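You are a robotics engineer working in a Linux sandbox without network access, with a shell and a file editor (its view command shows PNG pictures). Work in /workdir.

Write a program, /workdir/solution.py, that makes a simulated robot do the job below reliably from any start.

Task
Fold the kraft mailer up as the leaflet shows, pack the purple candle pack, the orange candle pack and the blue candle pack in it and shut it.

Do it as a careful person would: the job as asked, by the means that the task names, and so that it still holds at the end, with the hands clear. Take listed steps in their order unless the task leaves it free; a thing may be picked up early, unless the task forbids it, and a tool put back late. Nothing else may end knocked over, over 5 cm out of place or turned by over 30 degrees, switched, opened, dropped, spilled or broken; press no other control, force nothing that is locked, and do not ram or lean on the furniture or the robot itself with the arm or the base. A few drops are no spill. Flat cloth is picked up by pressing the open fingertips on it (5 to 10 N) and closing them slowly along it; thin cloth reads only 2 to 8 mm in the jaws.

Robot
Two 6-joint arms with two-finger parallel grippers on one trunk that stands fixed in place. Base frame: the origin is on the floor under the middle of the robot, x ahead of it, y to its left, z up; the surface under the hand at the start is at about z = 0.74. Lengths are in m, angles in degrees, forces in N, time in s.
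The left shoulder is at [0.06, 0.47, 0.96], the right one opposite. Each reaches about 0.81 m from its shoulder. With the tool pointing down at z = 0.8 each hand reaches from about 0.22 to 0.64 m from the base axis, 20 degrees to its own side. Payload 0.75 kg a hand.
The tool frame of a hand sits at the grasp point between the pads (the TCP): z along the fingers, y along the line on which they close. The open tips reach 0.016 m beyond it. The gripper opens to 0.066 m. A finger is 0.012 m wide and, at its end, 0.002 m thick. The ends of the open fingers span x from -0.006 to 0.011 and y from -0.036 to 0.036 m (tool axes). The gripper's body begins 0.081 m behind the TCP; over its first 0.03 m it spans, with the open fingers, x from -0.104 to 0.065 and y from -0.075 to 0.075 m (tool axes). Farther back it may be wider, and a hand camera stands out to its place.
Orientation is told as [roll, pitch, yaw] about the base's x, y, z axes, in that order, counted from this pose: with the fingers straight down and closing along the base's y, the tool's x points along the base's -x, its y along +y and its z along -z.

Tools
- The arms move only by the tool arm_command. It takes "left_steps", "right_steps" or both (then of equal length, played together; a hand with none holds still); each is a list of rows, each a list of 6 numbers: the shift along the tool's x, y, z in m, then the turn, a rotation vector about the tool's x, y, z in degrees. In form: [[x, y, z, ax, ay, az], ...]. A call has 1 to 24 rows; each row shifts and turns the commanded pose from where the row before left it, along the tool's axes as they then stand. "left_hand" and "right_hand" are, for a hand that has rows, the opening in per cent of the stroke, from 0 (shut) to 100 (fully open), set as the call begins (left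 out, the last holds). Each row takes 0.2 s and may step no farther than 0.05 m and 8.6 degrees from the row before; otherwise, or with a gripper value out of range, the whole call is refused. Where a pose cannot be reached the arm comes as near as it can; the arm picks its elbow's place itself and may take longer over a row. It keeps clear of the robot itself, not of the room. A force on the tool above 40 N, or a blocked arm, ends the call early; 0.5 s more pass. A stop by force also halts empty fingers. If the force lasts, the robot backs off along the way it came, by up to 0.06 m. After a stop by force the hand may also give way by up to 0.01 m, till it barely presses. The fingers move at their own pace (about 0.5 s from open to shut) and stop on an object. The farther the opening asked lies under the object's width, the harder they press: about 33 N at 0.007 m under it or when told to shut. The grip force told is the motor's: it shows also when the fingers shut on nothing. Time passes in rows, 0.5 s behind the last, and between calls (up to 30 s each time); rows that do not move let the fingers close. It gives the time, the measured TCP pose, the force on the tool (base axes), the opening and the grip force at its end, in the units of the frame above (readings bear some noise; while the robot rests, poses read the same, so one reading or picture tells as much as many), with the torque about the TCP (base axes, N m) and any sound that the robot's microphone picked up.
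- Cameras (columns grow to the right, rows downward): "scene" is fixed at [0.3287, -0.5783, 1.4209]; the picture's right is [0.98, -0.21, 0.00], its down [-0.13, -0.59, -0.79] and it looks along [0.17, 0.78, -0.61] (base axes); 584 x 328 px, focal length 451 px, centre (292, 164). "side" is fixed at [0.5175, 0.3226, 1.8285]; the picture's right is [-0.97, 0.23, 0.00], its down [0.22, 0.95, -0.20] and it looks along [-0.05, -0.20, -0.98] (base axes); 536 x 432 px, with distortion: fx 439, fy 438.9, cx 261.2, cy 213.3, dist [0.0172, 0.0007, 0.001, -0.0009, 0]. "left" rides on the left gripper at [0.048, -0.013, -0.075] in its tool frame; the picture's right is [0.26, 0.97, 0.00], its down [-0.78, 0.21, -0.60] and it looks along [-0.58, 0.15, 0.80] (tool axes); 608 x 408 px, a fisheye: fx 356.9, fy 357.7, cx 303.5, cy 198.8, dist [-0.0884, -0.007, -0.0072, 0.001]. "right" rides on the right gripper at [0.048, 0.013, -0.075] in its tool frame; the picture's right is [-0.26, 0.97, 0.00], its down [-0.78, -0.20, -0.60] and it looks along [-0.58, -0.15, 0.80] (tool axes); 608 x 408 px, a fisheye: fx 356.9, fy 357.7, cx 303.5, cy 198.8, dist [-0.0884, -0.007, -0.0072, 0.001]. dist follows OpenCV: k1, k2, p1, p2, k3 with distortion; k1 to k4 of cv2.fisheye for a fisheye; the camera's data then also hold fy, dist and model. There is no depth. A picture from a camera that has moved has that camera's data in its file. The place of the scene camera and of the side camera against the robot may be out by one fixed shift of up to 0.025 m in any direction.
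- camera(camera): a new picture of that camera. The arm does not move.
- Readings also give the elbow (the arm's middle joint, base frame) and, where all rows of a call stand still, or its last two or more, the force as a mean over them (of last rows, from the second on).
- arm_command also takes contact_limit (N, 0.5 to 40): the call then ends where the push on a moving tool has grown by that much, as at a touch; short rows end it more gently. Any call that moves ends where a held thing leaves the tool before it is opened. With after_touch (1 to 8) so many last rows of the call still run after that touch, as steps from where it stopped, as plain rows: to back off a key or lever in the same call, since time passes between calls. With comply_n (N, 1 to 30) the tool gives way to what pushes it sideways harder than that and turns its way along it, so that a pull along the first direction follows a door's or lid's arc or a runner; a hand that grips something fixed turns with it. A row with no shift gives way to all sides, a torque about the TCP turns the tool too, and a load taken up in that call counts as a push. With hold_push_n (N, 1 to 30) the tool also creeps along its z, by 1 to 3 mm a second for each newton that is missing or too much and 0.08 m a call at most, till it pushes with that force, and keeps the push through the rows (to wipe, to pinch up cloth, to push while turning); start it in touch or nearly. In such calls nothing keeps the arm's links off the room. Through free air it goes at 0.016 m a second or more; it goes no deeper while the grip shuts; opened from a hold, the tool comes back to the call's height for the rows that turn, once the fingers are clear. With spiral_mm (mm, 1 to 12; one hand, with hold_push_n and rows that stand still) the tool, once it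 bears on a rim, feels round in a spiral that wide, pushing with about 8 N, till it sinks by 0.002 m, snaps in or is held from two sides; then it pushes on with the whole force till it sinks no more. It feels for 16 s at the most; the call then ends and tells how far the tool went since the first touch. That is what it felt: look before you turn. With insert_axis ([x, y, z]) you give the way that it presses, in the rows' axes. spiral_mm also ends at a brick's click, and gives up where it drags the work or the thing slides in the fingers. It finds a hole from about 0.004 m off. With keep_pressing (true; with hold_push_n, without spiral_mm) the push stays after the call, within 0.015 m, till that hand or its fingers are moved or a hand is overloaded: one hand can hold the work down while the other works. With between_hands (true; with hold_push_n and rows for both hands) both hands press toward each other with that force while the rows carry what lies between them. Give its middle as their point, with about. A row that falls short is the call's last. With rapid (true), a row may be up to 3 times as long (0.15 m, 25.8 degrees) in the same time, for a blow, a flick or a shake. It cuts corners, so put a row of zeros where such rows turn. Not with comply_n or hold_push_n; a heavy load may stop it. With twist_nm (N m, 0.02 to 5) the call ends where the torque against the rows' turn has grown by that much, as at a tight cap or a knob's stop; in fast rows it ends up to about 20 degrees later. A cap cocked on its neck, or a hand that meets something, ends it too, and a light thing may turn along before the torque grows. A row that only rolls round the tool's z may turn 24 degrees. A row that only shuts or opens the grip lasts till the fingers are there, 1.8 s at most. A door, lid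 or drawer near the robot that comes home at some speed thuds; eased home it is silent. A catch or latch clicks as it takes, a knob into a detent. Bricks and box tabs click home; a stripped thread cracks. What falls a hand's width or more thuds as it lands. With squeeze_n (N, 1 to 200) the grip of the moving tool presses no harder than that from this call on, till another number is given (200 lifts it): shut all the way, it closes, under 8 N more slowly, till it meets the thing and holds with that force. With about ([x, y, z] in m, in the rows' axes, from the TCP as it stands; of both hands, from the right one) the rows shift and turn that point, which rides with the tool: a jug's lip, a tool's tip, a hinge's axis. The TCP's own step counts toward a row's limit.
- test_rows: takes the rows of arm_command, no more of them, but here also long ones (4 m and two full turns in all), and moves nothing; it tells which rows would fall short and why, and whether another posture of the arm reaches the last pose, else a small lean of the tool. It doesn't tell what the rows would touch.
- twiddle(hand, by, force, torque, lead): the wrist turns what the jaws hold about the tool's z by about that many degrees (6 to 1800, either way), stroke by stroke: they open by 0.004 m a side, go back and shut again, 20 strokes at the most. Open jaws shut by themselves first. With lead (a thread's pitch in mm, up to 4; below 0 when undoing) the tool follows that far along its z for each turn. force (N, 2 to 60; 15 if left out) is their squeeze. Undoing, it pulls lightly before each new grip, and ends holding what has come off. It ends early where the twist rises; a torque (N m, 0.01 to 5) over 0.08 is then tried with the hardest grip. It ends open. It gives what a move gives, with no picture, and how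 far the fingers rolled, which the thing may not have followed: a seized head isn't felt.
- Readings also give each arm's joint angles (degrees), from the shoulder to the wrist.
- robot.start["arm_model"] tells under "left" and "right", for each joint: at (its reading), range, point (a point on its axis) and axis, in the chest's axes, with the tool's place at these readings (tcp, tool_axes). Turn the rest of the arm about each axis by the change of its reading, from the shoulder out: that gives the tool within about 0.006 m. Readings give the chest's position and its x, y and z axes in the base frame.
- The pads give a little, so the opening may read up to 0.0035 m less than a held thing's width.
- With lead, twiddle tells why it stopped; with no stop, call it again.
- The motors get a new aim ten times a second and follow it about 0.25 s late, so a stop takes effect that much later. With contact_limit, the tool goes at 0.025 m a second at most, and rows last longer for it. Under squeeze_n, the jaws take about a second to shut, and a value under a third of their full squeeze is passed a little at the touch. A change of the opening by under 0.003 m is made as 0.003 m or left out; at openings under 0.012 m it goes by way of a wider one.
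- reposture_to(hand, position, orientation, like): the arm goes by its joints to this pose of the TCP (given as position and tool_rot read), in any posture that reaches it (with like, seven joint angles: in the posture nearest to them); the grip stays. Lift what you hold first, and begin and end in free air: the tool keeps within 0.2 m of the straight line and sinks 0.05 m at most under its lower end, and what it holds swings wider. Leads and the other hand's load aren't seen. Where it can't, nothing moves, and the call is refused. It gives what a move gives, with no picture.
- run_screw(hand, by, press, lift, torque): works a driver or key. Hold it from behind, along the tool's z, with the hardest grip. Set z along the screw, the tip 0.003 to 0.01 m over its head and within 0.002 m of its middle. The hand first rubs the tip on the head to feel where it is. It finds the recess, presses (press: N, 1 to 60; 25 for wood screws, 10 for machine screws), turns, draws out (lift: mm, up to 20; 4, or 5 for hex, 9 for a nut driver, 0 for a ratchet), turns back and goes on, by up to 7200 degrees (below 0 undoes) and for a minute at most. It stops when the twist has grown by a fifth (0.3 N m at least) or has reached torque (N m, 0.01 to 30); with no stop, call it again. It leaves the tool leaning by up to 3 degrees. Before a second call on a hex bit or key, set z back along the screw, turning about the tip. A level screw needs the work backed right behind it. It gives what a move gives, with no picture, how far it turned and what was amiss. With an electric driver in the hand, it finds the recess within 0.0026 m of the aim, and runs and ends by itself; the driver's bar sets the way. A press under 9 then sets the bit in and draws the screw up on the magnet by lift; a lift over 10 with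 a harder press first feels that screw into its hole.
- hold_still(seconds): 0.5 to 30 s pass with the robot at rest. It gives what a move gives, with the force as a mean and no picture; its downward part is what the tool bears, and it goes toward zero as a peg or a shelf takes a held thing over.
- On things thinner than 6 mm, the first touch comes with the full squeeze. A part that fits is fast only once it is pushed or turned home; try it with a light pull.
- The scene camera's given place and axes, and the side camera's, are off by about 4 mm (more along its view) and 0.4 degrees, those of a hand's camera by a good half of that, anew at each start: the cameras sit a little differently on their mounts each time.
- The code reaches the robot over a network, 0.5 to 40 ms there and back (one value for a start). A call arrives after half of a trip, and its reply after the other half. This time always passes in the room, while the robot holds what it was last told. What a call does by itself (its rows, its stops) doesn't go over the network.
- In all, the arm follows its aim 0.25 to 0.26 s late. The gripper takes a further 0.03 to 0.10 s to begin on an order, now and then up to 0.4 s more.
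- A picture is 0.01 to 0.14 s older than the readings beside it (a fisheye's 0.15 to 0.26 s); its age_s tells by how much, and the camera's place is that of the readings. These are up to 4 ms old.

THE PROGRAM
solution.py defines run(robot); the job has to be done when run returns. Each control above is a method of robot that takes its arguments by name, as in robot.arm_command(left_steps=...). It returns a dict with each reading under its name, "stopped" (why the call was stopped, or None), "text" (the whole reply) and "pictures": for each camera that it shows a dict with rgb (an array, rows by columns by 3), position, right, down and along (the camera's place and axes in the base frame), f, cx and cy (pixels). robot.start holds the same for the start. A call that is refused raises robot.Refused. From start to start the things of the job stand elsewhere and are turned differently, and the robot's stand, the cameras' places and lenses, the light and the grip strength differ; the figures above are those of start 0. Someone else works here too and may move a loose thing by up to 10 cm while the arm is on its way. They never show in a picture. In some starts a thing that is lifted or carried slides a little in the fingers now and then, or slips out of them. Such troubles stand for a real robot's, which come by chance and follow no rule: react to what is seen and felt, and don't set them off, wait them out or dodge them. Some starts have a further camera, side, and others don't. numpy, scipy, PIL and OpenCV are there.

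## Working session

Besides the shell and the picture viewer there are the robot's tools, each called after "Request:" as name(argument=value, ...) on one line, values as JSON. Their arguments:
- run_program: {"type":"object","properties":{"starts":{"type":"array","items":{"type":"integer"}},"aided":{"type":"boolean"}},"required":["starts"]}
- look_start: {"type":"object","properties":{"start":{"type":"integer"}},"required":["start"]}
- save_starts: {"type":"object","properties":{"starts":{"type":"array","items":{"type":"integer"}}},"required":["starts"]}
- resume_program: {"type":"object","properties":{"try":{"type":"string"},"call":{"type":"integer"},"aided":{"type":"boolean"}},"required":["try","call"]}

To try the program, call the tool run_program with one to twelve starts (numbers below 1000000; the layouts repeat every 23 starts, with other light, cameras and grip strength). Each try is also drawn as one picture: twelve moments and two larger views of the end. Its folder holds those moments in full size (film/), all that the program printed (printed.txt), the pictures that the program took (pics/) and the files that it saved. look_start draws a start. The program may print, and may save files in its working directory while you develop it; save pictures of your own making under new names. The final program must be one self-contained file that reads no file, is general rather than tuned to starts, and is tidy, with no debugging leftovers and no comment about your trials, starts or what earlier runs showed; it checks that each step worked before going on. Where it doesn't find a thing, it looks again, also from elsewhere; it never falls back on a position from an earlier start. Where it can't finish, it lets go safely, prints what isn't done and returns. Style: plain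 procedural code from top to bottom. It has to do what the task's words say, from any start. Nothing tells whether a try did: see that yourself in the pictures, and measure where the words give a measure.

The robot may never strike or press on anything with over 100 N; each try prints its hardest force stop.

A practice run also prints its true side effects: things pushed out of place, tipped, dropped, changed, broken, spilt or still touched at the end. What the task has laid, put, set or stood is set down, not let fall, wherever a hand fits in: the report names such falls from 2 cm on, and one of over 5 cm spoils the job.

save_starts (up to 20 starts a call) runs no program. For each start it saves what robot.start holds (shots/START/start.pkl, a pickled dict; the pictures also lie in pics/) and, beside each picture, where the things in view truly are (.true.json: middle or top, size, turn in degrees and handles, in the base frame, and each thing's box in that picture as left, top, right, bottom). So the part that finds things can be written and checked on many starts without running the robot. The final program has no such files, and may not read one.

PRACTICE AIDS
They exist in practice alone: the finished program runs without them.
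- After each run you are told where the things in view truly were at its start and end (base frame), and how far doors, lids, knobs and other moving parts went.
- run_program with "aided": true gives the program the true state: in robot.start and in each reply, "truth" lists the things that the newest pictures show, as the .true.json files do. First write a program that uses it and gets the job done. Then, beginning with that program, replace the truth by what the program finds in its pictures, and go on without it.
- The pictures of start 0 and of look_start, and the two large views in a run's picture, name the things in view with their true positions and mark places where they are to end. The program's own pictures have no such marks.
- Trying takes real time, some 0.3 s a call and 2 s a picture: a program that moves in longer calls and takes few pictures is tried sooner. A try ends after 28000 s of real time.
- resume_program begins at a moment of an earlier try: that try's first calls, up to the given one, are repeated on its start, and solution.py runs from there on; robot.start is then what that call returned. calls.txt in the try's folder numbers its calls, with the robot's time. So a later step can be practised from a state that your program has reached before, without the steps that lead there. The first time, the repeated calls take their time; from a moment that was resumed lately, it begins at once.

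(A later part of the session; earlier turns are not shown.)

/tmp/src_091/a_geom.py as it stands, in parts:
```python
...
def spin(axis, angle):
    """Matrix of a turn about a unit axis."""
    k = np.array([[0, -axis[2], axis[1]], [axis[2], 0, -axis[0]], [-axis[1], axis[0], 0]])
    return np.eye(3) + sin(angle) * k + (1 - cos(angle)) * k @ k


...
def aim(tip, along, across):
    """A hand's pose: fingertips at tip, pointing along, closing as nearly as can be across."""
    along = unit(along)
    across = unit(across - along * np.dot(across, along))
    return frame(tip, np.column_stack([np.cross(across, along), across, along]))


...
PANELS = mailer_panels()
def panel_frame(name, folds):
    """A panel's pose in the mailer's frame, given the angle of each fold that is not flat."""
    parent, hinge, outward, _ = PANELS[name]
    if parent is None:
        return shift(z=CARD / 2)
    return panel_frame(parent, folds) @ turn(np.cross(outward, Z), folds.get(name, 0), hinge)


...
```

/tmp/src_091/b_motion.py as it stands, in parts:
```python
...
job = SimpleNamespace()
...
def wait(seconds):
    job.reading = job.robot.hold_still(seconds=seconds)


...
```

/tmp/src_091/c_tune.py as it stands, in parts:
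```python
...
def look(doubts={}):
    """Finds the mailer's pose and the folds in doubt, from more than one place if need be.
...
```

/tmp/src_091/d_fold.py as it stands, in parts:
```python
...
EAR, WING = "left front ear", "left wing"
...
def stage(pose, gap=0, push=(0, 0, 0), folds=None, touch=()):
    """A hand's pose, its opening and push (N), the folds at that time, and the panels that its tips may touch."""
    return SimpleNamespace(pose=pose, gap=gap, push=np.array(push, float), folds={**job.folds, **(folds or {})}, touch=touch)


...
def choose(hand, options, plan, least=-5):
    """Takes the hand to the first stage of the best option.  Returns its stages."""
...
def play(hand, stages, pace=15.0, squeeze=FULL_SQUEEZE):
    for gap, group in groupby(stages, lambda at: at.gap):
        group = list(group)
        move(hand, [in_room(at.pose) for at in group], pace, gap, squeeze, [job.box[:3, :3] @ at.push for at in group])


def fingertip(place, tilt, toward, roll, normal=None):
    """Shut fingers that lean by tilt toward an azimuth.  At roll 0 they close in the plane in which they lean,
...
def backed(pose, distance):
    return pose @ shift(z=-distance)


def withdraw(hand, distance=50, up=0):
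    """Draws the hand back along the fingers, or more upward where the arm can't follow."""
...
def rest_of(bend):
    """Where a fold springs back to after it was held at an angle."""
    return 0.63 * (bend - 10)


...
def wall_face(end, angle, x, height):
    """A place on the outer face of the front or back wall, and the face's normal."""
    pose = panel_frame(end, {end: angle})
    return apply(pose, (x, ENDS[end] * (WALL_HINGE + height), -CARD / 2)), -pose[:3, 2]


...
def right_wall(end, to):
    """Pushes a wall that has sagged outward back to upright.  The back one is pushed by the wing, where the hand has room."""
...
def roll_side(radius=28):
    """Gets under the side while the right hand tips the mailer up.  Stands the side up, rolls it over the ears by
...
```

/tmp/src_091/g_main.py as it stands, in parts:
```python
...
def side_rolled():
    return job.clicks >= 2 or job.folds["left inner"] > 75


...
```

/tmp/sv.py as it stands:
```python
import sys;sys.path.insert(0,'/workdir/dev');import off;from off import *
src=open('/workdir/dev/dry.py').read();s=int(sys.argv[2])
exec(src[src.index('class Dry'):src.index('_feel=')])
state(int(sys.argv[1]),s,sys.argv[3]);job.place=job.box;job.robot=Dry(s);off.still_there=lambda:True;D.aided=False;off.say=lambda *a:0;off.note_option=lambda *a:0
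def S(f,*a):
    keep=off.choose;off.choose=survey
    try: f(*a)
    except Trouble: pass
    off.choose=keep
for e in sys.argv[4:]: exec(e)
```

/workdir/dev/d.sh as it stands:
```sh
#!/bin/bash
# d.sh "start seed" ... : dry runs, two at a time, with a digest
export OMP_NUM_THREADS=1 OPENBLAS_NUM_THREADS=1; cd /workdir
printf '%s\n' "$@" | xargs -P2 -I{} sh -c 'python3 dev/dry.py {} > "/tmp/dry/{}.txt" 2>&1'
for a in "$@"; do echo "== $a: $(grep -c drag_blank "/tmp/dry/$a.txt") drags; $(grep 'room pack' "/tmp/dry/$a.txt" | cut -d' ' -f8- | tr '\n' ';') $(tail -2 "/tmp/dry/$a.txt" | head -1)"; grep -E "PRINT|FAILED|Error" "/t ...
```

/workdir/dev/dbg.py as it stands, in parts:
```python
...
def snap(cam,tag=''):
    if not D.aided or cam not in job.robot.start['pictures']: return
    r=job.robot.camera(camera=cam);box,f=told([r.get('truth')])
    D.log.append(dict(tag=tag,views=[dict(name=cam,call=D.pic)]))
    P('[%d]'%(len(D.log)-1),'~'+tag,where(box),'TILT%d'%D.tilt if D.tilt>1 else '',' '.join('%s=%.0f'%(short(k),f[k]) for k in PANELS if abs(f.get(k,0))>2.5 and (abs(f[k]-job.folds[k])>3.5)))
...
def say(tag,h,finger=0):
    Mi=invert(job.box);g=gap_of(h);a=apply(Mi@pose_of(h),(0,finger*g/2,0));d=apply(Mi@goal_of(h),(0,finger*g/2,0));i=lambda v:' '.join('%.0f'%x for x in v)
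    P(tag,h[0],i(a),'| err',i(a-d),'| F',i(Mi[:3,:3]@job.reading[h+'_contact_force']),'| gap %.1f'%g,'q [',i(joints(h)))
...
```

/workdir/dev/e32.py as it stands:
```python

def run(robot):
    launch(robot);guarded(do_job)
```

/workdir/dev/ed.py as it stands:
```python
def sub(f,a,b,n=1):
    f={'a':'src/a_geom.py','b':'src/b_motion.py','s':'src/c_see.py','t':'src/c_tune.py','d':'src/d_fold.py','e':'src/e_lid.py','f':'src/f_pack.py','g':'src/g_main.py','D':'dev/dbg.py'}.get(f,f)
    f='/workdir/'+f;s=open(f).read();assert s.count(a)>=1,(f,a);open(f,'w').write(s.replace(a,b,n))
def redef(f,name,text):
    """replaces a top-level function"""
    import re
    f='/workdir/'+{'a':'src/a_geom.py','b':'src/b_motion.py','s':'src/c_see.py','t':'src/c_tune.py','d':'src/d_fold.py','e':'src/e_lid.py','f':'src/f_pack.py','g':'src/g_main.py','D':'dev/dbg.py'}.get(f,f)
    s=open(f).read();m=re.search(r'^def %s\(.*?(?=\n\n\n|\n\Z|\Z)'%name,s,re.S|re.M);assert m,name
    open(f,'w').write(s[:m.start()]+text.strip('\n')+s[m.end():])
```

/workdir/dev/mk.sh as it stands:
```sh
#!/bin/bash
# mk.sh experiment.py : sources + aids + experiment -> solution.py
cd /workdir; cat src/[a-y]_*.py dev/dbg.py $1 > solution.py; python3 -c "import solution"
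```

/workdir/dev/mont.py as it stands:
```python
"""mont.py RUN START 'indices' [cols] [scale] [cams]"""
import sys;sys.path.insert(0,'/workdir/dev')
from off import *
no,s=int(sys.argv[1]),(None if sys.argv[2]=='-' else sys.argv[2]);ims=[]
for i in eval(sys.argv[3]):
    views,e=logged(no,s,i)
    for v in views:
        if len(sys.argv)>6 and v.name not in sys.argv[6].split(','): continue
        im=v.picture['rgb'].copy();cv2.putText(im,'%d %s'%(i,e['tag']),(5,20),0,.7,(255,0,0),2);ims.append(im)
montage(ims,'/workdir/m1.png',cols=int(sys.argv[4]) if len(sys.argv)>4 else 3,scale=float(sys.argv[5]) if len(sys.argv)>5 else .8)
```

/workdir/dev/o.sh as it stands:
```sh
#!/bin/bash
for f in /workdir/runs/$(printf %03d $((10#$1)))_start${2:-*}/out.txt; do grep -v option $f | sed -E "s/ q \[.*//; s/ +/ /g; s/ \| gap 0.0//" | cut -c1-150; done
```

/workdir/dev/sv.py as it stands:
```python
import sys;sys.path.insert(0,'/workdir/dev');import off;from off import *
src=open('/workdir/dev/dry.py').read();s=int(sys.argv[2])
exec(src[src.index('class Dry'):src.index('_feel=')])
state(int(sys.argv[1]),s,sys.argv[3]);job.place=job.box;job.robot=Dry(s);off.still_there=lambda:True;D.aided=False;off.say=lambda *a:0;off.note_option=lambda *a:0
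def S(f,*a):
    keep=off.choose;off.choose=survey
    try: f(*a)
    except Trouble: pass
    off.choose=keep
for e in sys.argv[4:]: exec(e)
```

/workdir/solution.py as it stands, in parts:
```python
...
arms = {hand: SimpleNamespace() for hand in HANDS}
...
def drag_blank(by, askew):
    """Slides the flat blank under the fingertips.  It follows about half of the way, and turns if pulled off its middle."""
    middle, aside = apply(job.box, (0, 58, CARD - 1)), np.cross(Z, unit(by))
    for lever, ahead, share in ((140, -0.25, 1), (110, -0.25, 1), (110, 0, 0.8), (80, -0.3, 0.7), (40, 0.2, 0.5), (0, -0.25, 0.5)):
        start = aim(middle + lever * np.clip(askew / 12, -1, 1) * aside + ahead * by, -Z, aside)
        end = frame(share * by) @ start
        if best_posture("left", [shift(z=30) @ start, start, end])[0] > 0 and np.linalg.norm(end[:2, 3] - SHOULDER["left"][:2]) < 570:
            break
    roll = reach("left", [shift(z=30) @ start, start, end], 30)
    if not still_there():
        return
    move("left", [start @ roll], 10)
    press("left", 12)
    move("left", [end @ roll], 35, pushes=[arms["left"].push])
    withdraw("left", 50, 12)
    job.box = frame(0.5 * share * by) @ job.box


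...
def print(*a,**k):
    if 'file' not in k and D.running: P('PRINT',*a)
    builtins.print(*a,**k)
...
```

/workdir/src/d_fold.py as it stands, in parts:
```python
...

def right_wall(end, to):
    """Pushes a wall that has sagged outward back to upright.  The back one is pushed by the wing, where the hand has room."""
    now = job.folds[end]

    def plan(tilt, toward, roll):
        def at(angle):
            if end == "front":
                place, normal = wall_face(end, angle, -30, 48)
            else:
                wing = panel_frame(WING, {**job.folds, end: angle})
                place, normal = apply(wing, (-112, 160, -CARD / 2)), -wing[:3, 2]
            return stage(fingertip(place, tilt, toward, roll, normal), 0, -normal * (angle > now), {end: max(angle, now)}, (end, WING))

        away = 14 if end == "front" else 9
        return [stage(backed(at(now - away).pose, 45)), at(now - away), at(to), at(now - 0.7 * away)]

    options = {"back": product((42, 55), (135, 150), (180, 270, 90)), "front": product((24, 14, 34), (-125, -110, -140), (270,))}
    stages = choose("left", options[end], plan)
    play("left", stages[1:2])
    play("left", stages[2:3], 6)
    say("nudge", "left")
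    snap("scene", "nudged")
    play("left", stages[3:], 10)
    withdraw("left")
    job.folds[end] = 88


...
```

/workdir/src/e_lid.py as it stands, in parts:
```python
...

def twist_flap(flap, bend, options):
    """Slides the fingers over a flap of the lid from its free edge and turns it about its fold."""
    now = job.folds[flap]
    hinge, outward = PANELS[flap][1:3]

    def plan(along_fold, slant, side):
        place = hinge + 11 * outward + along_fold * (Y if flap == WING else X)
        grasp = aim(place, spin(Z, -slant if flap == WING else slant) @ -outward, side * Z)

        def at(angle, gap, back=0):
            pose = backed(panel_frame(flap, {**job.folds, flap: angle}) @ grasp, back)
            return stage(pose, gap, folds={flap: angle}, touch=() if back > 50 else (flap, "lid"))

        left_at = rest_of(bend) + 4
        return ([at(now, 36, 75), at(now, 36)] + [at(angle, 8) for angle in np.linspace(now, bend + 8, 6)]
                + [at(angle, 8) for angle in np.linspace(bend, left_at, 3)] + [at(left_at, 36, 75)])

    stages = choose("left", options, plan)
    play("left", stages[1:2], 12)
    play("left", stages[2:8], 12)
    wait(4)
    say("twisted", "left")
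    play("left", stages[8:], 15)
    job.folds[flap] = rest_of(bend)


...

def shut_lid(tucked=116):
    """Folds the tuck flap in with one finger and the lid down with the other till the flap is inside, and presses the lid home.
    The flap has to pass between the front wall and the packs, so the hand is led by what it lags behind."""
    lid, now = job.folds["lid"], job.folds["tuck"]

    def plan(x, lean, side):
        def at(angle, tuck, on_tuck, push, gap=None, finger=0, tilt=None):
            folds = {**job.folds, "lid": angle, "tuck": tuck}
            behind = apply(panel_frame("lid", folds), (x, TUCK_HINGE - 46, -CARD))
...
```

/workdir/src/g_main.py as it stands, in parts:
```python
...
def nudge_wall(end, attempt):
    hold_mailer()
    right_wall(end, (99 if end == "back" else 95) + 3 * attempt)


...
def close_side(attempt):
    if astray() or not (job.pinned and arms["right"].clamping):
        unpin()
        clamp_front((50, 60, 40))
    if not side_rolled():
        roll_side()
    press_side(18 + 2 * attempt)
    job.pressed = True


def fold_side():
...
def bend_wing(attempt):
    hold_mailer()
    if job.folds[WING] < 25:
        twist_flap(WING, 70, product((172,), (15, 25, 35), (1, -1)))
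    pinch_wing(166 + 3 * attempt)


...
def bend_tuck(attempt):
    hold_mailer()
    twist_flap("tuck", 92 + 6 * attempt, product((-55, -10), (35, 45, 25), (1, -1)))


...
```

```bash
cd /workdir; dev/o.sh 91 17 | awk '/MARK turned/{f=1} /MARK ears2/{f=0} f' | grep -v "!!" | cut -c1-150; for s in 7 11 15 16 17 19 20 21 22; do echo -n "$s: "; dev/o.sh 91 $s | grep -B2 -A3 "MARK ears" | grep -o "Lwi[^ ]*\|MARK ears.\?" | tr '\n' ' ';  dev/o.sh 91 $s | grep "~over.*Lou" | head -2 | grep -o "Lwi[^ ]*\|Lto[^ ]*" | tr '\n' ' '; echo; done; python3 dev/mont.py 91 17 '[63,64,66]' 3 0.8 scene,left > /dev/null
```

```text
#557 t870 MARK turned
#563 t876 [53] look (385 166 85) d(0 1 0) E(-0 1 0) 372 0.89 
#568 t883 clamp r 46 -53 42 | err 0 0 -0 | F 2 1 28 | gap 1.8
#575 t898 [54] look (383 167 84) d(-1 3 1) E(-2 1 0) 322 0.87 
#576 t903 ear l -67 47 22 | err -1 2 2 | F -1 2 4
#578 t911 [55] ~held (376 165 85) Lbaea=172
#585 t920 [56] LOOK (385 166 85) d(1 -2 -1) E(0 -1 0) 350 0.88 ba=81/88 li=12/-1 Lbaea=95 2s
#590 t927 [57] look (385 165 85) d(1 -1 -0) E(1 -2 0) 405 0.95 ba*=81/89 li*=12/-1 Lbaea*=95/102 
#592 t931 nudge l -111 38 106 | err 1 4 -0 | F -1 10 2
#593 t931 [58] ~nudged (377 164 84) TILT3 ba=91 li=8 Lbaea=102 Lwi=21
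#600 t941 [59] LOOK (386 165 84) d(-1 -1 1) E(0 0 -0) 357 0.89 ba=91/91 li=2/1 Lbaea=97 Lwi*=0/7 1s
#608 t958 [60] look (385 166 85) d(-1 1 -0) E(-0 1 -1) 214 0.89 
#614 t969 ear l -70 -51 42 | err 0 2 2 | F -0 1 -2 | gap 8.6
#615 t969 [61] ~held (377 164 84) Lfrea=172 Lbaea=102
#622 t978 [62] LOOK (387 165 84) d(0 -2 0) E(1 0 -0) 330 0.91 fr=92/90 li=2/1 Lfrea=96 Lwi*=0/7 2s
7: Lwi*=-2/4 MARK ears Lwi*=-2/4 MARK ears2 Lwi=4 Lto=95 Lto=97 
11: Lwi*=-3/4 MARK ears Lwi*=-3/4 MARK ears2 Lwi=4 Lto=94 Lto=96 
15: MARK ears MARK ears2 Lwi=4 Lto=96 Lto=96 
16: MARK ears MARK ears2 Lwi=4 Lto=95 Lto=94 
17: MARK ears Lwi*=0/7 MARK ears2 Lwi=4 Lto=94 Lto=-4 
19: MARK ears MARK ears2 Lwi=4 Lto=97 Lto=96 
20: MARK ears MARK ears2 Lwi=4 Lto=89 Lto=95 
21: MARK ears MARK ears2 Lwi=4 Lto=93 Lto=94 
22: Lwi*=-1/10 MARK ears Lwi*=-1/10 MARK ears2 Lwi=10 Lto=93 Lto=94 
```

View /workdir/m1.png

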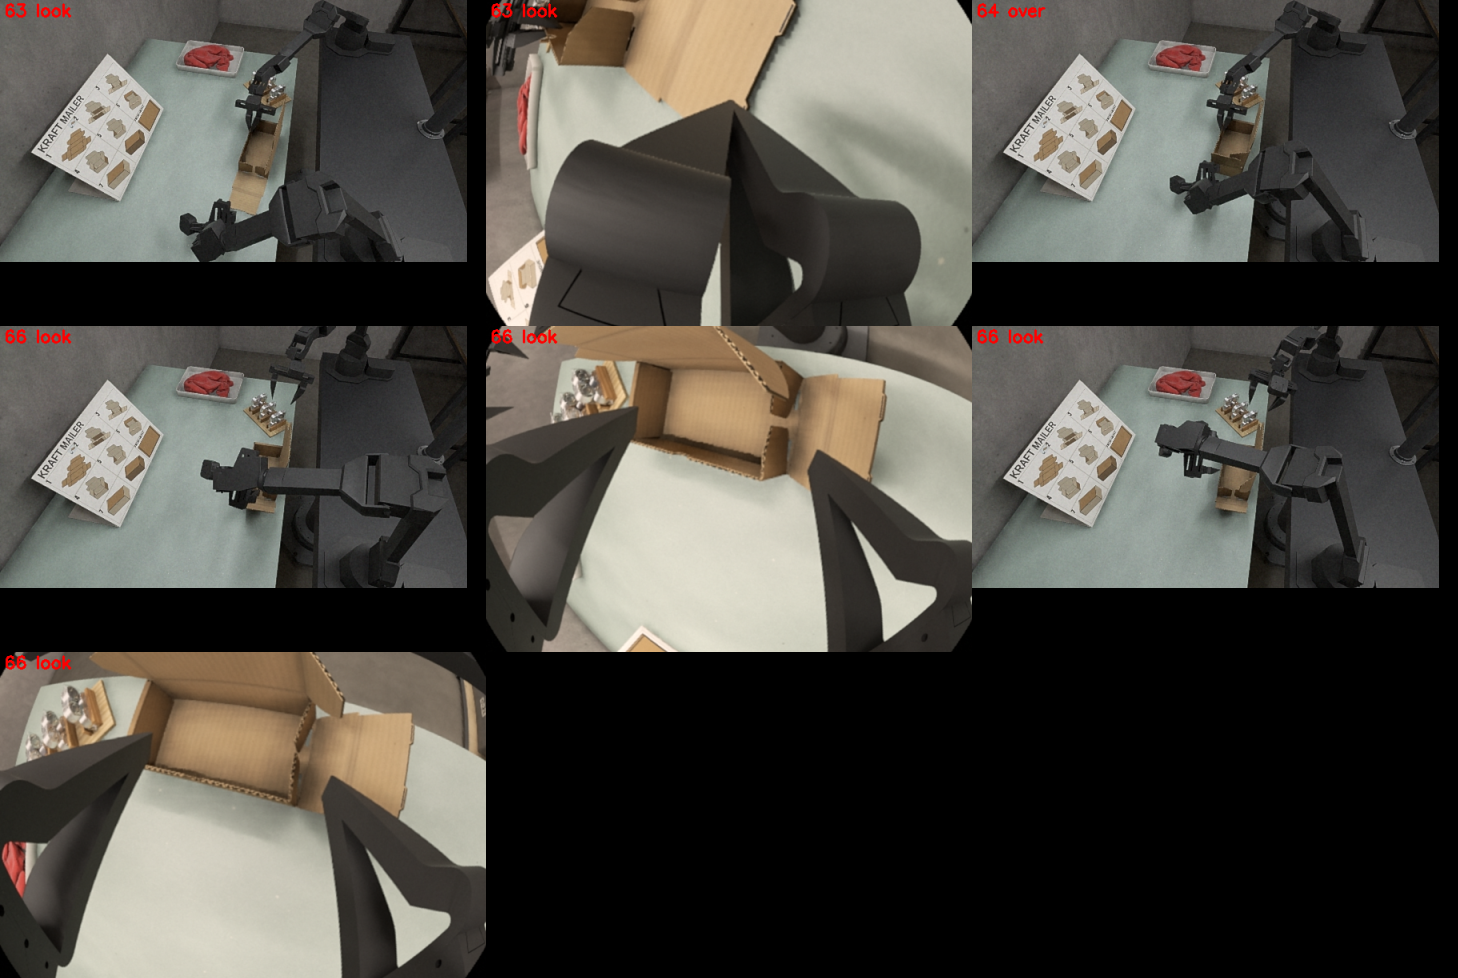

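```bash
cd /workdir; export OMP_NUM_THREADS=1; python3 - <<'E'
import sys;sys.path.insert(0,'dev')
from ed import *
redef('e','twist_flap','''
def twist_flap(flap, held, left, options):
    """Slides the fingers over a flap of the lid from its free edge, takes it to some folds, holds it, and lets it go at others."""
    now = {name: job.folds[name] for name in held}
    hinge, outward = PANELS[flap][1:3]

    def plan(along_fold, slant, side):
        place = hinge + 11 * outward + along_fold * (Y if flap == WING else X)
        grasp = aim(place, spin(Z, -slant if flap == WING else slant) @ -outward, side * Z)

        def at(folds, gap, back=0):
            pose = backed(panel_frame(flap, {**job.folds, **folds}) @ grasp, back)
            return stage(pose, gap, folds=folds, touch=() if back > 50 else (flap, "lid"))

        def turning(a, b, count):
            return [at({name: a[name] + share * (b[name] - a[name]) for name in a}, 8) for share in np.linspace(0, 1, count)]

        return [at(now, 36, 75), at(now, 36)] + turning(now, held, 6) + turning(held, left, 4)[1:] + [at(left, 36, 75)]

    stages = choose("left", options, plan)
    play("left", stages[1:8], 12)
    wait(4)
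    say("twisted", "left")
    snap("scene", "twisted")
    play("left", stages[8:], 15)
    job.folds.update(left)


def bend_flap(flap, bend, options):
    twist_flap(flap, {flap: bend + 8}, {flap: rest_of(bend) + 4}, options)
    job.folds[flap] = rest_of(bend)


def right_back_wall(to):
    """Stands a back wall that has sagged upright by the wing, and leaves the wing clear of the side's way."""
    twist_flap(WING, {"back": to, "lid": 2, WING: -24}, {"back": 90, "lid": 0, WING: -5}, product((168,), (15, 25, 35, 45), (1, -1)))
''')
redef('d','right_wall','''
def right_front_wall(to):
    """Pushes a front wall that has sagged outward back to upright."""
    now = job.folds["front"]

    def plan(tilt, toward):
        def at(angle):
            place, normal = wall_face("front", angle, -30, 48)
            return stage(fingertip(place, tilt, toward, 270, normal), 0, -normal * (angle > now), {"front": max(angle, now)}, ("front",))

        return [stage(backed(at(now - 14).pose, 45)), at(now - 14), at(to), at(now - 10)]

    stages = choose("left", product((24, 14, 34), (-125, -110, -140)), plan)
    play("left", stages[1:2])
    play("left", stages[2:3], 6)
    say("nudge", "left")
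    play("left", stages[3:], 10)
    withdraw("left")
    job.folds["front"] = 88
''')
sub('g','''    right_wall(end, (99 if end == "back" else 95) + 3 * attempt)''','''    if end == "back":
        right_back_wall(99 + 3 * attempt)
    else:
        right_front_wall(95 + 3 * attempt)''')
sub('g','twist_flap(WING, 70,','bend_flap(WING, 70,')
sub('g','twist_flap("tuck", 92','bend_flap("tuck", 92')
sub('g','''    if not side_rolled():
        roll_side()''','''    if not side_rolled():
        if attempt:
            look({WING: (-10, 70)})
        if job.folds[WING] > 8:
            right_back_wall(92)
        roll_side()''')
sub('e','tucked=116','tucked=114')
E
python3 dev/sv.py 91 17 walls 'job.folds.update({"left back ear":95,"back":73});pin((80,0),(92,0));print(where(job.box));S(right_back_wall,99)' 'job.box=on_table(374,256,-97);pin((80,0),(92,0));S(right_back_wall,99)' 'unpin();job.box=job.place=on_table(392,238,-93);job.folds.update({EAR:95,"back":90,WING:47,"left outer":48});clamp_front((50,60,40));S(right_back_wall,92)'  2>&1 | grep ", 1)" | cut -c1-120;  python3 dev/sv.py 91 17 ears2 'job.folds.update({"back":75});S(right_back_wall,99)' 'job.folds.update({"back":90,WING:47,"left outer":48});S(right_back_wall,92)' 2>&1 | grep ", 1)" | cut -c1-120
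```

```text
(168, 15, 1) 13 stage 2 left wing | arm 21 q2=49@0 / 6 q5=-99@0
(168, 25, 1) 13 stage 2 left wing | arm 26 q2=44@0 / 8 q5=-97@0
(168, 35, 1) 13 stage 2 left wing | arm 29 q2=41@1 / 10 q5=-95@0
(168, 45, 1) 13 stage 2 left wing | arm 32 q2=38@1 / 11 q5=-94@0
(168, 15, 1) 13 stage 2 left wing | arm 22 q2=48@0 / 3 q5=-102@0
(168, 25, 1) 13 stage 2 left wing | arm 26 q2=44@0 / 6 q5=-99@0
(168, 35, 1) 13 stage 2 left wing | arm 29 q5=97@0 / 8 q5=-97@0
(168, 45, 1) 13 stage 2 left wing | arm 31 q5=95@0 / 10 q5=-95@0
(168, 15, 1) -3 stage 1 left inner | arm 22 q2=48@7 / -2 q6=173@1
(168, 25, 1) -10 stage 1 left inner | arm 26 q3=152@0 / 8 q6=163@1
(168, 35, 1) 4 stage 1 left inner | arm 30 q3=148@0 / 19 q5=-86@7
(168, 45, 1) 13 stage 2 left wing | arm 37 q3=141@0 / 25 q5=-80@11
(168, 15, 1) 13 stage 4 left wing | arm 32 table@1 / -9 q6=180@2
(168, 25, 1) 13 stage 4 left wing | arm 36 q3=142@5 / -3 q6=174@1
(168, 35, 1) 13 stage 4 left wing | arm 35 q3=143@1 / 6 q6=165@1
(168, 45, 1) 13 stage 2 left wing | arm 34 q3=144@1 / 17 q6=154@1
(168, 15, 1) -3 stage 1 left inner | arm 8 q5=118@0 / -13 q5=-118@0
(168, 25, 1) -8 stage 1 left inner | arm 14 q5=112@0 / -7 q5=-112@0
(168, 35, 1) 3 stage 1 left inner | arm 21 q5=105@0 / -0 q5=-105@0
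(168, 45, 1) 13 stage 2 left wing | arm 27 q5=99@0 / 6 q5=-99@0
```

```bash
cd /workdir; grep -B4 -A1 "force on the tool" runs/091_start22/out.txt | cut -c1-150 | head -8; n=$(grep -m1 "force on the tool" runs/091_start22/out.txt | sed 's/#\([0-9]*\).*/\1/'); awk -v n=$n '$1>=n-8 && $1<=n' runs/091_start22/calls.txt | cut -c1-200; ls runs/091_start22; for s in 7 11 15 16 19 20 21 22; do dev/o.sh 91 $s | grep "felt\|packs" | sed 's/.*felt l [-0-9]* [-0-9]* \([0-9]*\).*/felt \1/; s/.*packs//' | tail -4 | tr '\n' ' ' | cut -c1-260; echo; done
```

```text
#165 t275 [6] look  (394 155 -82) d(9 -13 -14) E(-1 1 0) 686 0.98  
#171 t281 [7] look  (394 155 -82) d(1 -0 -0) E(-1 -0 0) 407 0.99  
#183 t294 [8] look  (412 239 -91) d(-3 -0 -9) E(-3 1 0) 700 0.99  
#189 t300 [9] look  (412 238 -91) d(1 0 0) E(-3 -0 0) 382 0.98  
#194 t304   !! arm_command stopped in row 4 (left hand): the force on the tool passed its limit at 40 N (the readings are from after the stop); the co
#194 t305 PRINT Trouble with placing the blank: the arm was stopped: stopped in row 4 (left hand): the force on the tool passed its limit at 40 N (the
#204 t315 [10] look  (416 267 -95) d(-29 4 -4) E(-3 1 0) 701 0.99  
186 299.6 s hold_still
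187 299.6 s camera
188 299.7 s camera
189 299.7 s camera
190 301.4 s arm_command
191 302.5 s arm_command
192 303.3 s arm_command
193 304.0 s arm_command
194 305.2 s arm_command
calls.txt
film
film.png
log.pkl
mark_back.pkl
mark_calibrated.pkl
mark_ears.pkl
mark_ears2.pkl
mark_front.pkl
mark_packed.pkl
mark_placed.pkl
mark_placed2.pkl
mark_side.pkl
mark_side2.pkl
mark_tuck.pkl
mark_turned.pkl
mark_turned2.pkl
mark_walls.pkl
mark_wing.pkl
mark_wing2.pkl
out.txt
pics
printed.txt
solution.py
 (-21 4 11 y-94 t0) (-26 6 28 y-94 t0) felt 37  (-21 4 11 y-94 t0) (-27 6 28 y-94 t0) (-33 8 44 y-92 t0) felt 55 

 (-38 10 28 y-95 t0) (-31 9 11 y-94 t0) felt 37  (-29 10 44 y-95 t0) (-39 10 28 y-94 t0) (-31 9 11 y-94 t0) felt 56 

 (-28 7 28 y-93 t0) (-28 7 11 y-92 t0) felt 37  (-18 9 44 y89 t180) (-28 7 28 y-93 t0) (-28 7 11 y-92 t0) felt 53 

 (-26 8 11 y85 t180) (-30 8 28 y-94 t0) felt 36  (-26 8 11 y85 t180) (-28 8 28 y-95 t0) (-19 6 44 y-98 t0) felt 53 

 (-28 10 11 y-97 t0) (-31 11 28 y-95 t0) felt 37  (-28 10 11 y-97 t0) (-31 10 28 y-96 t0) (-19 11 44 y-95 t0) felt 53 

 (-29 12 28 y-95 t0) (-27 10 11 y-95 t0) felt 37  (-24 10 44 y-94 t0) (-29 11 28 y-95 t0) (-27 10 11 y-95 t0) felt 55 

 (-28 11 28 y-94 t0) (-28 7 11 y-95 t0) felt 35  (-29 10 44 y84 t180) (-29 11 28 y-94 t0) (-28 7 11 y-95 t0) felt 54 

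 (-39 8 28 y-95 t0) (-33 7 11 y-93 t0) felt 37  (-32 11 44 y84 t180) (-40 8 28 y-95 t0) (-33 7 11 y-93 t0) felt 55 
```

```bash
cd /workdir; export OMP_NUM_THREADS=1; python3 - <<'E'
import sys;sys.path.insert(0,'dev')
from ed import *
sub('d','35, pushes=[arms["left"].push])','30, pushes=[np.maximum(arms["left"].push, -18)])')
E
cat > dev/final.py <<'E'
"""builds the tidy solution.py from the sources"""
import glob,re,sys
src=''.join(open(f).read() for f in sorted(glob.glob('/workdir/src/[a-y]_*.py')))
out=[l for l in src.split('\n') if not re.match(r'\s+(say|snap|allfolds|note_option|note_failure|mark|true_packs)\(',l)]
text='\n'.join(out);compile(text,'s','exec');open(sys.argv[1] if len(sys.argv)>1 else '/workdir/solution.py','w').write(text)
E
python3 dev/final.py /tmp/final.py; wc /tmp/final.py; python3 - <<'E'
import ast,builtins
t=ast.parse(open('/tmp/final.py').read())
names={n.id for n in ast.walk(t) if isinstance(n,ast.Name) and isinstance(n.ctx,ast.Load)}
defs={n.name for n in ast.walk(t) if isinstance(n,(ast.FunctionDef,ast.ClassDef))}|{n.id for n in ast.walk(t) if isinstance(n,ast.Name) and isinstance(n.ctx,ast.Store)}|{a.arg for n in ast.walk(t) if isinstance(n,ast.arguments) for a in n.args+[n.vararg] if a}|{(a.asname or a.name) for n in ast.walk(t) if isinstance(n,(ast.Import,ast.ImportFrom)) for a in n.names}|{n.name for n in ast.walk(t) if isinstance(n,ast.ExceptHandler)}
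print('undefined',names-defs-set(dir(builtins)));print('unused',defs-names)
E
dev/mk.sh dev/e32.py; dev/d.sh "17 1" "5 2"
```

```text
 2139 12690 96686 /tmp/final.py
undefined {'azimuths'}
unused {None, 'run', 'ndimage', '_'}
== 17 1: 0 drags;      g=getattr(off,name)
AttributeError: module 'off' has no attribute 'right_wall'
== 5 2: 0 drags;      g=getattr(off,name)
AttributeError: module 'off' has no attribute 'right_wall'
```

```bash
cd /workdir; export OMP_NUM_THREADS=1; grep -n "ndimage" src/*.py dev/dbg.py | cut -c1-100; sed -i '/^from scipy import ndimage$/d' src/a_geom.py; sed -i 's/right_wall/right_front_wall/' dev/dry.py; head -30 src/a_geom.py | cut -c1-160; dev/mk.sh dev/e32.py; dev/d.sh "17 1" "5 2"
```

```text
src/a_geom.py:11:from scipy import ndimage
"""Folds a kraft mailer, packs three candle packs in it and shuts it.

Lengths are in mm and angles in degrees unless a name says otherwise.  A pose is a 4 x 4 matrix.
A hand's pose is that of the point between its fingertips, with the tool's axes.
"""
from itertools import groupby, product
from types import SimpleNamespace

import cv2
import numpy as np
from scipy.optimize import least_squares
from scipy.spatial import cKDTree
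from scipy.spatial.transform import Rotation

TABLE = 740.0
HANDS = ("left", "right")
X, Y, Z = np.eye(3)
FAR = np.array([[5000.0, 0, 0]])


class Trouble(Exception):
    """A step cannot be done, or did not work."""


# ---------------------------------------------------------------- geometry

def sin(angle):
    return np.sin(np.radians(angle))


== 17 1: 4 drags; 127 24;79 25;27 25; #602 t1380 real 90
#602 t1380 PRINT The mailer is folded, packed and shut.
== 5 2: 5 drags; 45 25;88 23;90 30; #611 t1430 real 92
#611 t1430 PRINT The mailer is folded, packed and shut.
```

Request:
run_program(starts=[23,24,25,26,27,28,29,31,32,37,40,41], aided=true)

```text
start 23: the program ran to its end; ended at 1741 s after 1164 calls; force stops 0; side effects: none; picture: runs/092_start23/film.png
truly, at the start (base frame, m): kraft mailer middle [0.428, 0.267, 0.741], turned -56.0 degrees; candle pack middle [0.304, -0.091, 0.787], turned -89.0 degrees; kraft mailer inside top [0.431, 0.269, 0.743], turned -56.0 degrees; candle pack middle [0.368, -0.09, 0.787], turned -89.0 degrees; candle pack middle [0.432, -0.089, 0.787], turned -89.0 degrees; kraft mailer front wall middle [0.356, 0.218, 0.741], turned to 0.0 degrees (shut 90.0, open 0.0); kraft mailer left front ear middle [0.288, 0.322, 0.741], turned to -0.0 degrees (shut 90.0, open 0.0); kraft mailer left outer wall middle [0.352, 0.379, 0.741], turned to -0.0 degrees (shut 90.0, open 0.0); order rack middle [0.368, -0.09, 0.756], turned -89.0 degrees; kraft mailer left wall top middle [0.332, 0.409, 0.741], turned to 0.0 degrees (shut 90.0, open 0.0); kraft mailer back wall middle [0.5, 0.315, 0.741], turned to -0.0 degrees (shut 90.0, open 0.0); kraft mailer left back ear middle [0.429, 0.417, 0.741],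 turned to 0.0 degrees (shut 90.0, open 0.0); kraft mailer left inner wall middle [0.312, 0.438, 0.741], turned to 0.0 degrees (shut 90.0, open 0.0); kraft mailer right front ear middle [0.427, 0.117, 0.741], turned to -0.0 degrees (shut 90.0, open 0.0); kraft mailer right outer wall middle [0.504, 0.154, 0.741], turned to -0.0 degrees (shut 90.0, open 0.0); kraft mailer right back ear middle [0.568, 0.212, 0.741], turned to 0.0 degrees (shut 90.0, open 0.0)
truly, at the end (base frame, m): kraft mailer left wall top middle [0.401, 0.258, 0.807], turned to 86.4 degrees (shut 90.0, open 0.0); kraft mailer right wall top middle [0.402, 0.058, 0.806], turned to 94.3 degrees (shut 90.0, open 0.0); kraft mailer left lid wing middle [0.402, 0.248, 0.78], turned to 95.3 degrees (shut 90.0, open 0.0); kraft mailer left outer wall middle [0.401, 0.262, 0.774], turned to 89.6 degrees (shut 90.0, open 0.0); kraft mailer left inner wall middle [0.401, 0.254, 0.775], turned to 93.0 degrees (shut 90.0, open 0.0); kraft mailer lid middle [0.402, 0.158, 0.804], turned to 91.5 degrees (shut 90.0, open 0.0); kraft mailer right outer wall middle [0.402, 0.054, 0.774], turned to 89.6 degrees (shut 90.0, open 0.0); kraft mailer right lid wing middle [0.403, 0.068, 0.78], turned to 95.3 degrees (shut 90.0, open 0.0); kraft mailer right inner wall middle [0.402, 0.062, 0.774], turned to 85.1 degrees (shut 90.0, open 0.0); order rack middle [0.368, -0.09, 0.756], turned -89.0 degrees; kraft mailer front wall middle [0.347, 0.158, 0.774], turned to 89.4 degrees (shut 90.0, open 0.0); kraft mailer tuck flap middle [0.35, 0.158, 0.773], turned to 88.1 degrees (shut 90.0, open 0.0); kraft mailer back wall middle [0.455, 0.158, 0.774], turned to 91.0 degrees (shut 90.0, open 0.0); red t-shirt middle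 [0.67, -0.257, 0.767], its own corners (two of the hem, then the upper outer ends) [[0.644, -0.334, 0.745], [0.567, -0.18, 0.745], [0.695, -0.193, 0.745], [0.683, -0.278, 0.745]], the middle of its top edge [0.697, -0.19, 0.746], 19% lying open; plastic tray middle [0.65, -0.27, 0.758], turned -90.0 degrees
truly, parts that move: kraft mailer front wall turns from 90 (shut) to 0 (open) degrees: 0 at the start, 0 to 147.9 on the way, 89.4 at the end; kraft mailer left front ear turns from 90 (shut) to 0 (open) degrees: -0 at the start, -27.8 to 172 on the way, 89.5 at the end; kraft mailer left outer wall turns from 90 (shut) to 0 (open) degrees: -0 at the start, -0 to 90.7 on the way, 89.6 at the end; kraft mailer left wall top turns from 90 (shut) to 0 (open) degrees: 0 at the start, 0 to 95.6 on the way, 86.4 at the end; kraft mailer back wall turns from 90 (shut) to 0 (open) degrees: -0 at the start, -0 to 148.6 on the way, 91 at the end; kraft mailer left back ear turns from 90 (shut) to 0 (open) degrees: 0 at the start, -29.4 to 163.4 on the way, 89.5 at the end; kraft mailer left inner wall turns from 90 (shut) to 0 (open) degrees: 0 at the start, 0 to 110.4 on the way, 93 at the end; kraft mailer right front ear turns from 90 (shut) to 0 (open) degrees: -0 at the start, -27.7 to 172 on the way, 89.5 at the end
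The mailer is folded, packed and shut.

start 24: the program ran to its end; ended at 1674 s after 1123 calls; force stops 0; side effects: none; picture: runs/092_start24/film.png
truly, at the start (base frame, m): kraft mailer middle [0.422, 0.154, 0.741], turned -55.0 degrees; candle pack middle [0.39, -0.156, 0.787], turned 174.0 degrees; kraft mailer inside top [0.425, 0.157, 0.743], turned -55.0 degrees; candle pack middle [0.383, -0.22, 0.787], turned 174.0 degrees; candle pack middle [0.377, -0.284, 0.787], turned 174.0 degrees; order rack middle [0.383, -0.22, 0.756], turned 174.0 degrees; kraft mailer right front ear middle [0.423, 0.004, 0.741], turned to -0.0 degrees (shut 90.0, open 0.0); kraft mailer right inner wall middle [0.54, -0.015, 0.741], turned to 0.0 degrees (shut 90.0, open 0.0); kraft mailer right wall top middle [0.52, 0.014, 0.741], turned to 0.0 degrees (shut 90.0, open 0.0); kraft mailer front wall middle [0.351, 0.105, 0.741], turned to 0.0 degrees (shut 90.0, open 0.0); kraft mailer left front ear middle [0.281, 0.207, 0.741], turned to -0.0 degrees (shut 90.0, open 0.0); kraft mailer right outer wall middle [0.5, 0.043, 0.741], turned to -0.0 degrees (shut 90.0, open 0.0); kraft mailer left outer wall middle [0.344, 0.266, 0.741], turned to -0.0 degrees (shut 90.0, open 0.0); kraft mailer left wall top middle [0.323, 0.295, 0.741], turned to 0.0 degrees (shut 90.0, open 0.0); kraft mailer left inner wall middle [0.303, 0.324, 0.741], turned to 0.0 degrees (shut 90.0, open 0.0); red t-shirt middle [0.67, -0.357, 0.767], its own corners (two of the hem, then the upper outer ends) [[0.644, -0.434, 0.745], [0.567, -0.28, 0.745], [0.695, -0.293, 0.745], [0.683, -0.378, 0.745]], the middle of its top edge [0.697, -0.29, 0.746], 19% lying open
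truly, at the end (base frame, m): kraft mailer left wall top middle [0.417, 0.253, 0.806], turned to 90.7 degrees (shut 90.0, open 0.0); kraft mailer right wall top middle [0.405, 0.053, 0.807], turned to 87.5 degrees (shut 90.0, open 0.0); kraft mailer left lid wing middle [0.418, 0.242, 0.78], turned to 95.4 degrees (shut 90.0, open 0.0); kraft mailer left outer wall middle [0.417, 0.256, 0.774], turned to 89.6 degrees (shut 90.0, open 0.0); kraft mailer left inner wall middle [0.417, 0.249, 0.774], turned to 88.7 degrees (shut 90.0, open 0.0); kraft mailer lid middle [0.412, 0.153, 0.804], turned to 91.4 degrees (shut 90.0, open 0.0); kraft mailer right outer wall middle [0.405, 0.049, 0.774], turned to 89.6 degrees (shut 90.0, open 0.0); kraft mailer right lid wing middle [0.407, 0.062, 0.78], turned to 93.3 degrees (shut 90.0, open 0.0); kraft mailer right inner wall middle [0.405, 0.056, 0.775], turned to 91.9 degrees (shut 90.0, open 0.0); kraft mailer front wall middle [0.357, 0.156, 0.774], turned to 89.3 degrees (shut 90.0, open 0.0); kraft mailer tuck flap middle [0.36, 0.156, 0.773], turned to 88.2 degrees (shut 90.0, open 0.0); kraft mailer back wall middle [0.464, 0.15, 0.774], turned to 91.1 degrees (shut 90.0, open 0.0); order rack middle [0.383, -0.22, 0.756], turned 174.0 degrees
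truly, parts that move: kraft mailer right front ear turns from 90 (shut) to 0 (open) degrees: -0 at the start, -23.4 to 172 on the way, 89.5 at the end; kraft mailer right inner wall turns from 90 (shut) to 0 (open) degrees: 0 at the start, 0 to 113.5 on the way, 91.9 at the end; kraft mailer right wall top turns from 90 (shut) to 0 (open) degrees: 0 at the start, -0.1 to 99.1 on the way, 87.5 at the end; kraft mailer front wall turns from 90 (shut) to 0 (open) degrees: 0 at the start, 0 to 146.5 on the way, 89.3 at the end; kraft mailer left front ear turns from 90 (shut) to 0 (open) degrees: -0 at the start, -25 to 172 on the way, 89.5 at the end; kraft mailer right outer wall turns from 90 (shut) to 0 (open) degrees: -0 at the start, -4.1 to 90.6 on the way, 89.6 at the end; kraft mailer left outer wall turns from 90 (shut) to 0 (open) degrees: -0 at the start, -0 to 90.6 on the way, 89.6 at the end; kraft mailer left wall top turns from 90 (shut) to 0 (open) degrees: 0 at the start, 0 to 98.7 on the way, 90.7 at the end
The mailer is folded, packed and shut.

start 25: the program ran to its end; ended at 1668 s after 1141 calls; force stops 0; side effects: none; picture: runs/092_start25/film.png
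truly, at the start (base frame, m): kraft mailer middle [0.355, 0.121, 0.741], turned -125.0 degrees; candle pack middle [0.317, -0.311, 0.787], turned -90.0 degrees; kraft mailer inside top [0.358, 0.119, 0.743], turned -125.0 degrees; candle pack middle [0.381, -0.311, 0.787], turned -90.0 degrees; candle pack middle [0.445, -0.311, 0.787], turned -90.0 degrees; order rack middle [0.381, -0.311, 0.756], turned -90.0 degrees; kraft mailer back wall middle [0.426, 0.072, 0.741], turned to -0.0 degrees (shut 90.0, open 0.0); kraft mailer right back ear middle [0.355, -0.029, 0.741], turned to 0.0 degrees (shut 90.0, open 0.0); kraft mailer right outer wall middle [0.278, 0.009, 0.741], turned to -0.0 degrees (shut 90.0, open 0.0); kraft mailer right wall top middle [0.257, -0.021, 0.741], turned to -0.0 degrees (shut 90.0, open 0.0); kraft mailer front wall middle [0.284, 0.17, 0.741], turned to 0.0 degrees (shut 90.0, open 0.0); kraft mailer right front ear middle [0.215, 0.067, 0.741], turned to -0.0 degrees (shut 90.0, open 0.0); kraft mailer right lid wing middle [0.43, -0.072, 0.741], turned to 0.0 degrees (shut 90.0, open 0.0); kraft mailer lid middle [0.496, 0.024, 0.741], turned to -0.0 degrees (shut 90.0, open 0.0); kraft mailer right inner wall middle [0.237, -0.05, 0.741], turned to 0.0 degrees (shut 90.0, open 0.0); red t-shirt middle [0.67, -0.457, 0.767], its own corners (two of the hem, then the upper outer ends) [[0.644, -0.534, 0.745], [0.567, -0.38, 0.745], [0.695, -0.393, 0.745], [0.683, -0.478, 0.745]], the middle of its top edge [0.697, -0.39, 0.746], 19% lying open
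truly, at the end (base frame, m): kraft mailer middle [0.403, 0.151, 0.741], turned -95.0 degrees; kraft mailer left wall top middle [0.411, 0.251, 0.807], turned to 89.6 degrees (shut 90.0, open 0.0); kraft mailer right wall top middle [0.395, 0.051, 0.806], turned to 91.8 degrees (shut 90.0, open 0.0); kraft mailer left lid wing middle [0.412, 0.241, 0.78], turned to 93.1 degrees (shut 90.0, open 0.0); kraft mailer left outer wall middle [0.411, 0.254, 0.774], turned to 89.6 degrees (shut 90.0, open 0.0); kraft mailer left inner wall middle [0.411, 0.247, 0.775], turned to 89.8 degrees (shut 90.0, open 0.0); kraft mailer lid middle [0.403, 0.151, 0.804], turned to 91.4 degrees (shut 90.0, open 0.0); kraft mailer right outer wall middle [0.395, 0.048, 0.774], turned to 89.6 degrees (shut 90.0, open 0.0); kraft mailer right lid wing middle [0.397, 0.062, 0.78], turned to 95.2 degrees (shut 90.0, open 0.0); kraft mailer right inner wall middle [0.395, 0.055, 0.774], turned to 87.5 degrees (shut 90.0, open 0.0); kraft mailer front wall middle [0.349, 0.156, 0.774], turned to 89.2 degrees (shut 90.0, open 0.0); kraft mailer tuck flap middle [0.352, 0.155, 0.773], turned to 88.2 degrees (shut 90.0, open 0.0); kraft mailer back wall middle [0.456, 0.147, 0.774], turned to 91.2 degrees (shut 90.0, open 0.0); order rack middle [0.379, -0.311, 0.756], turned -90.0 degrees
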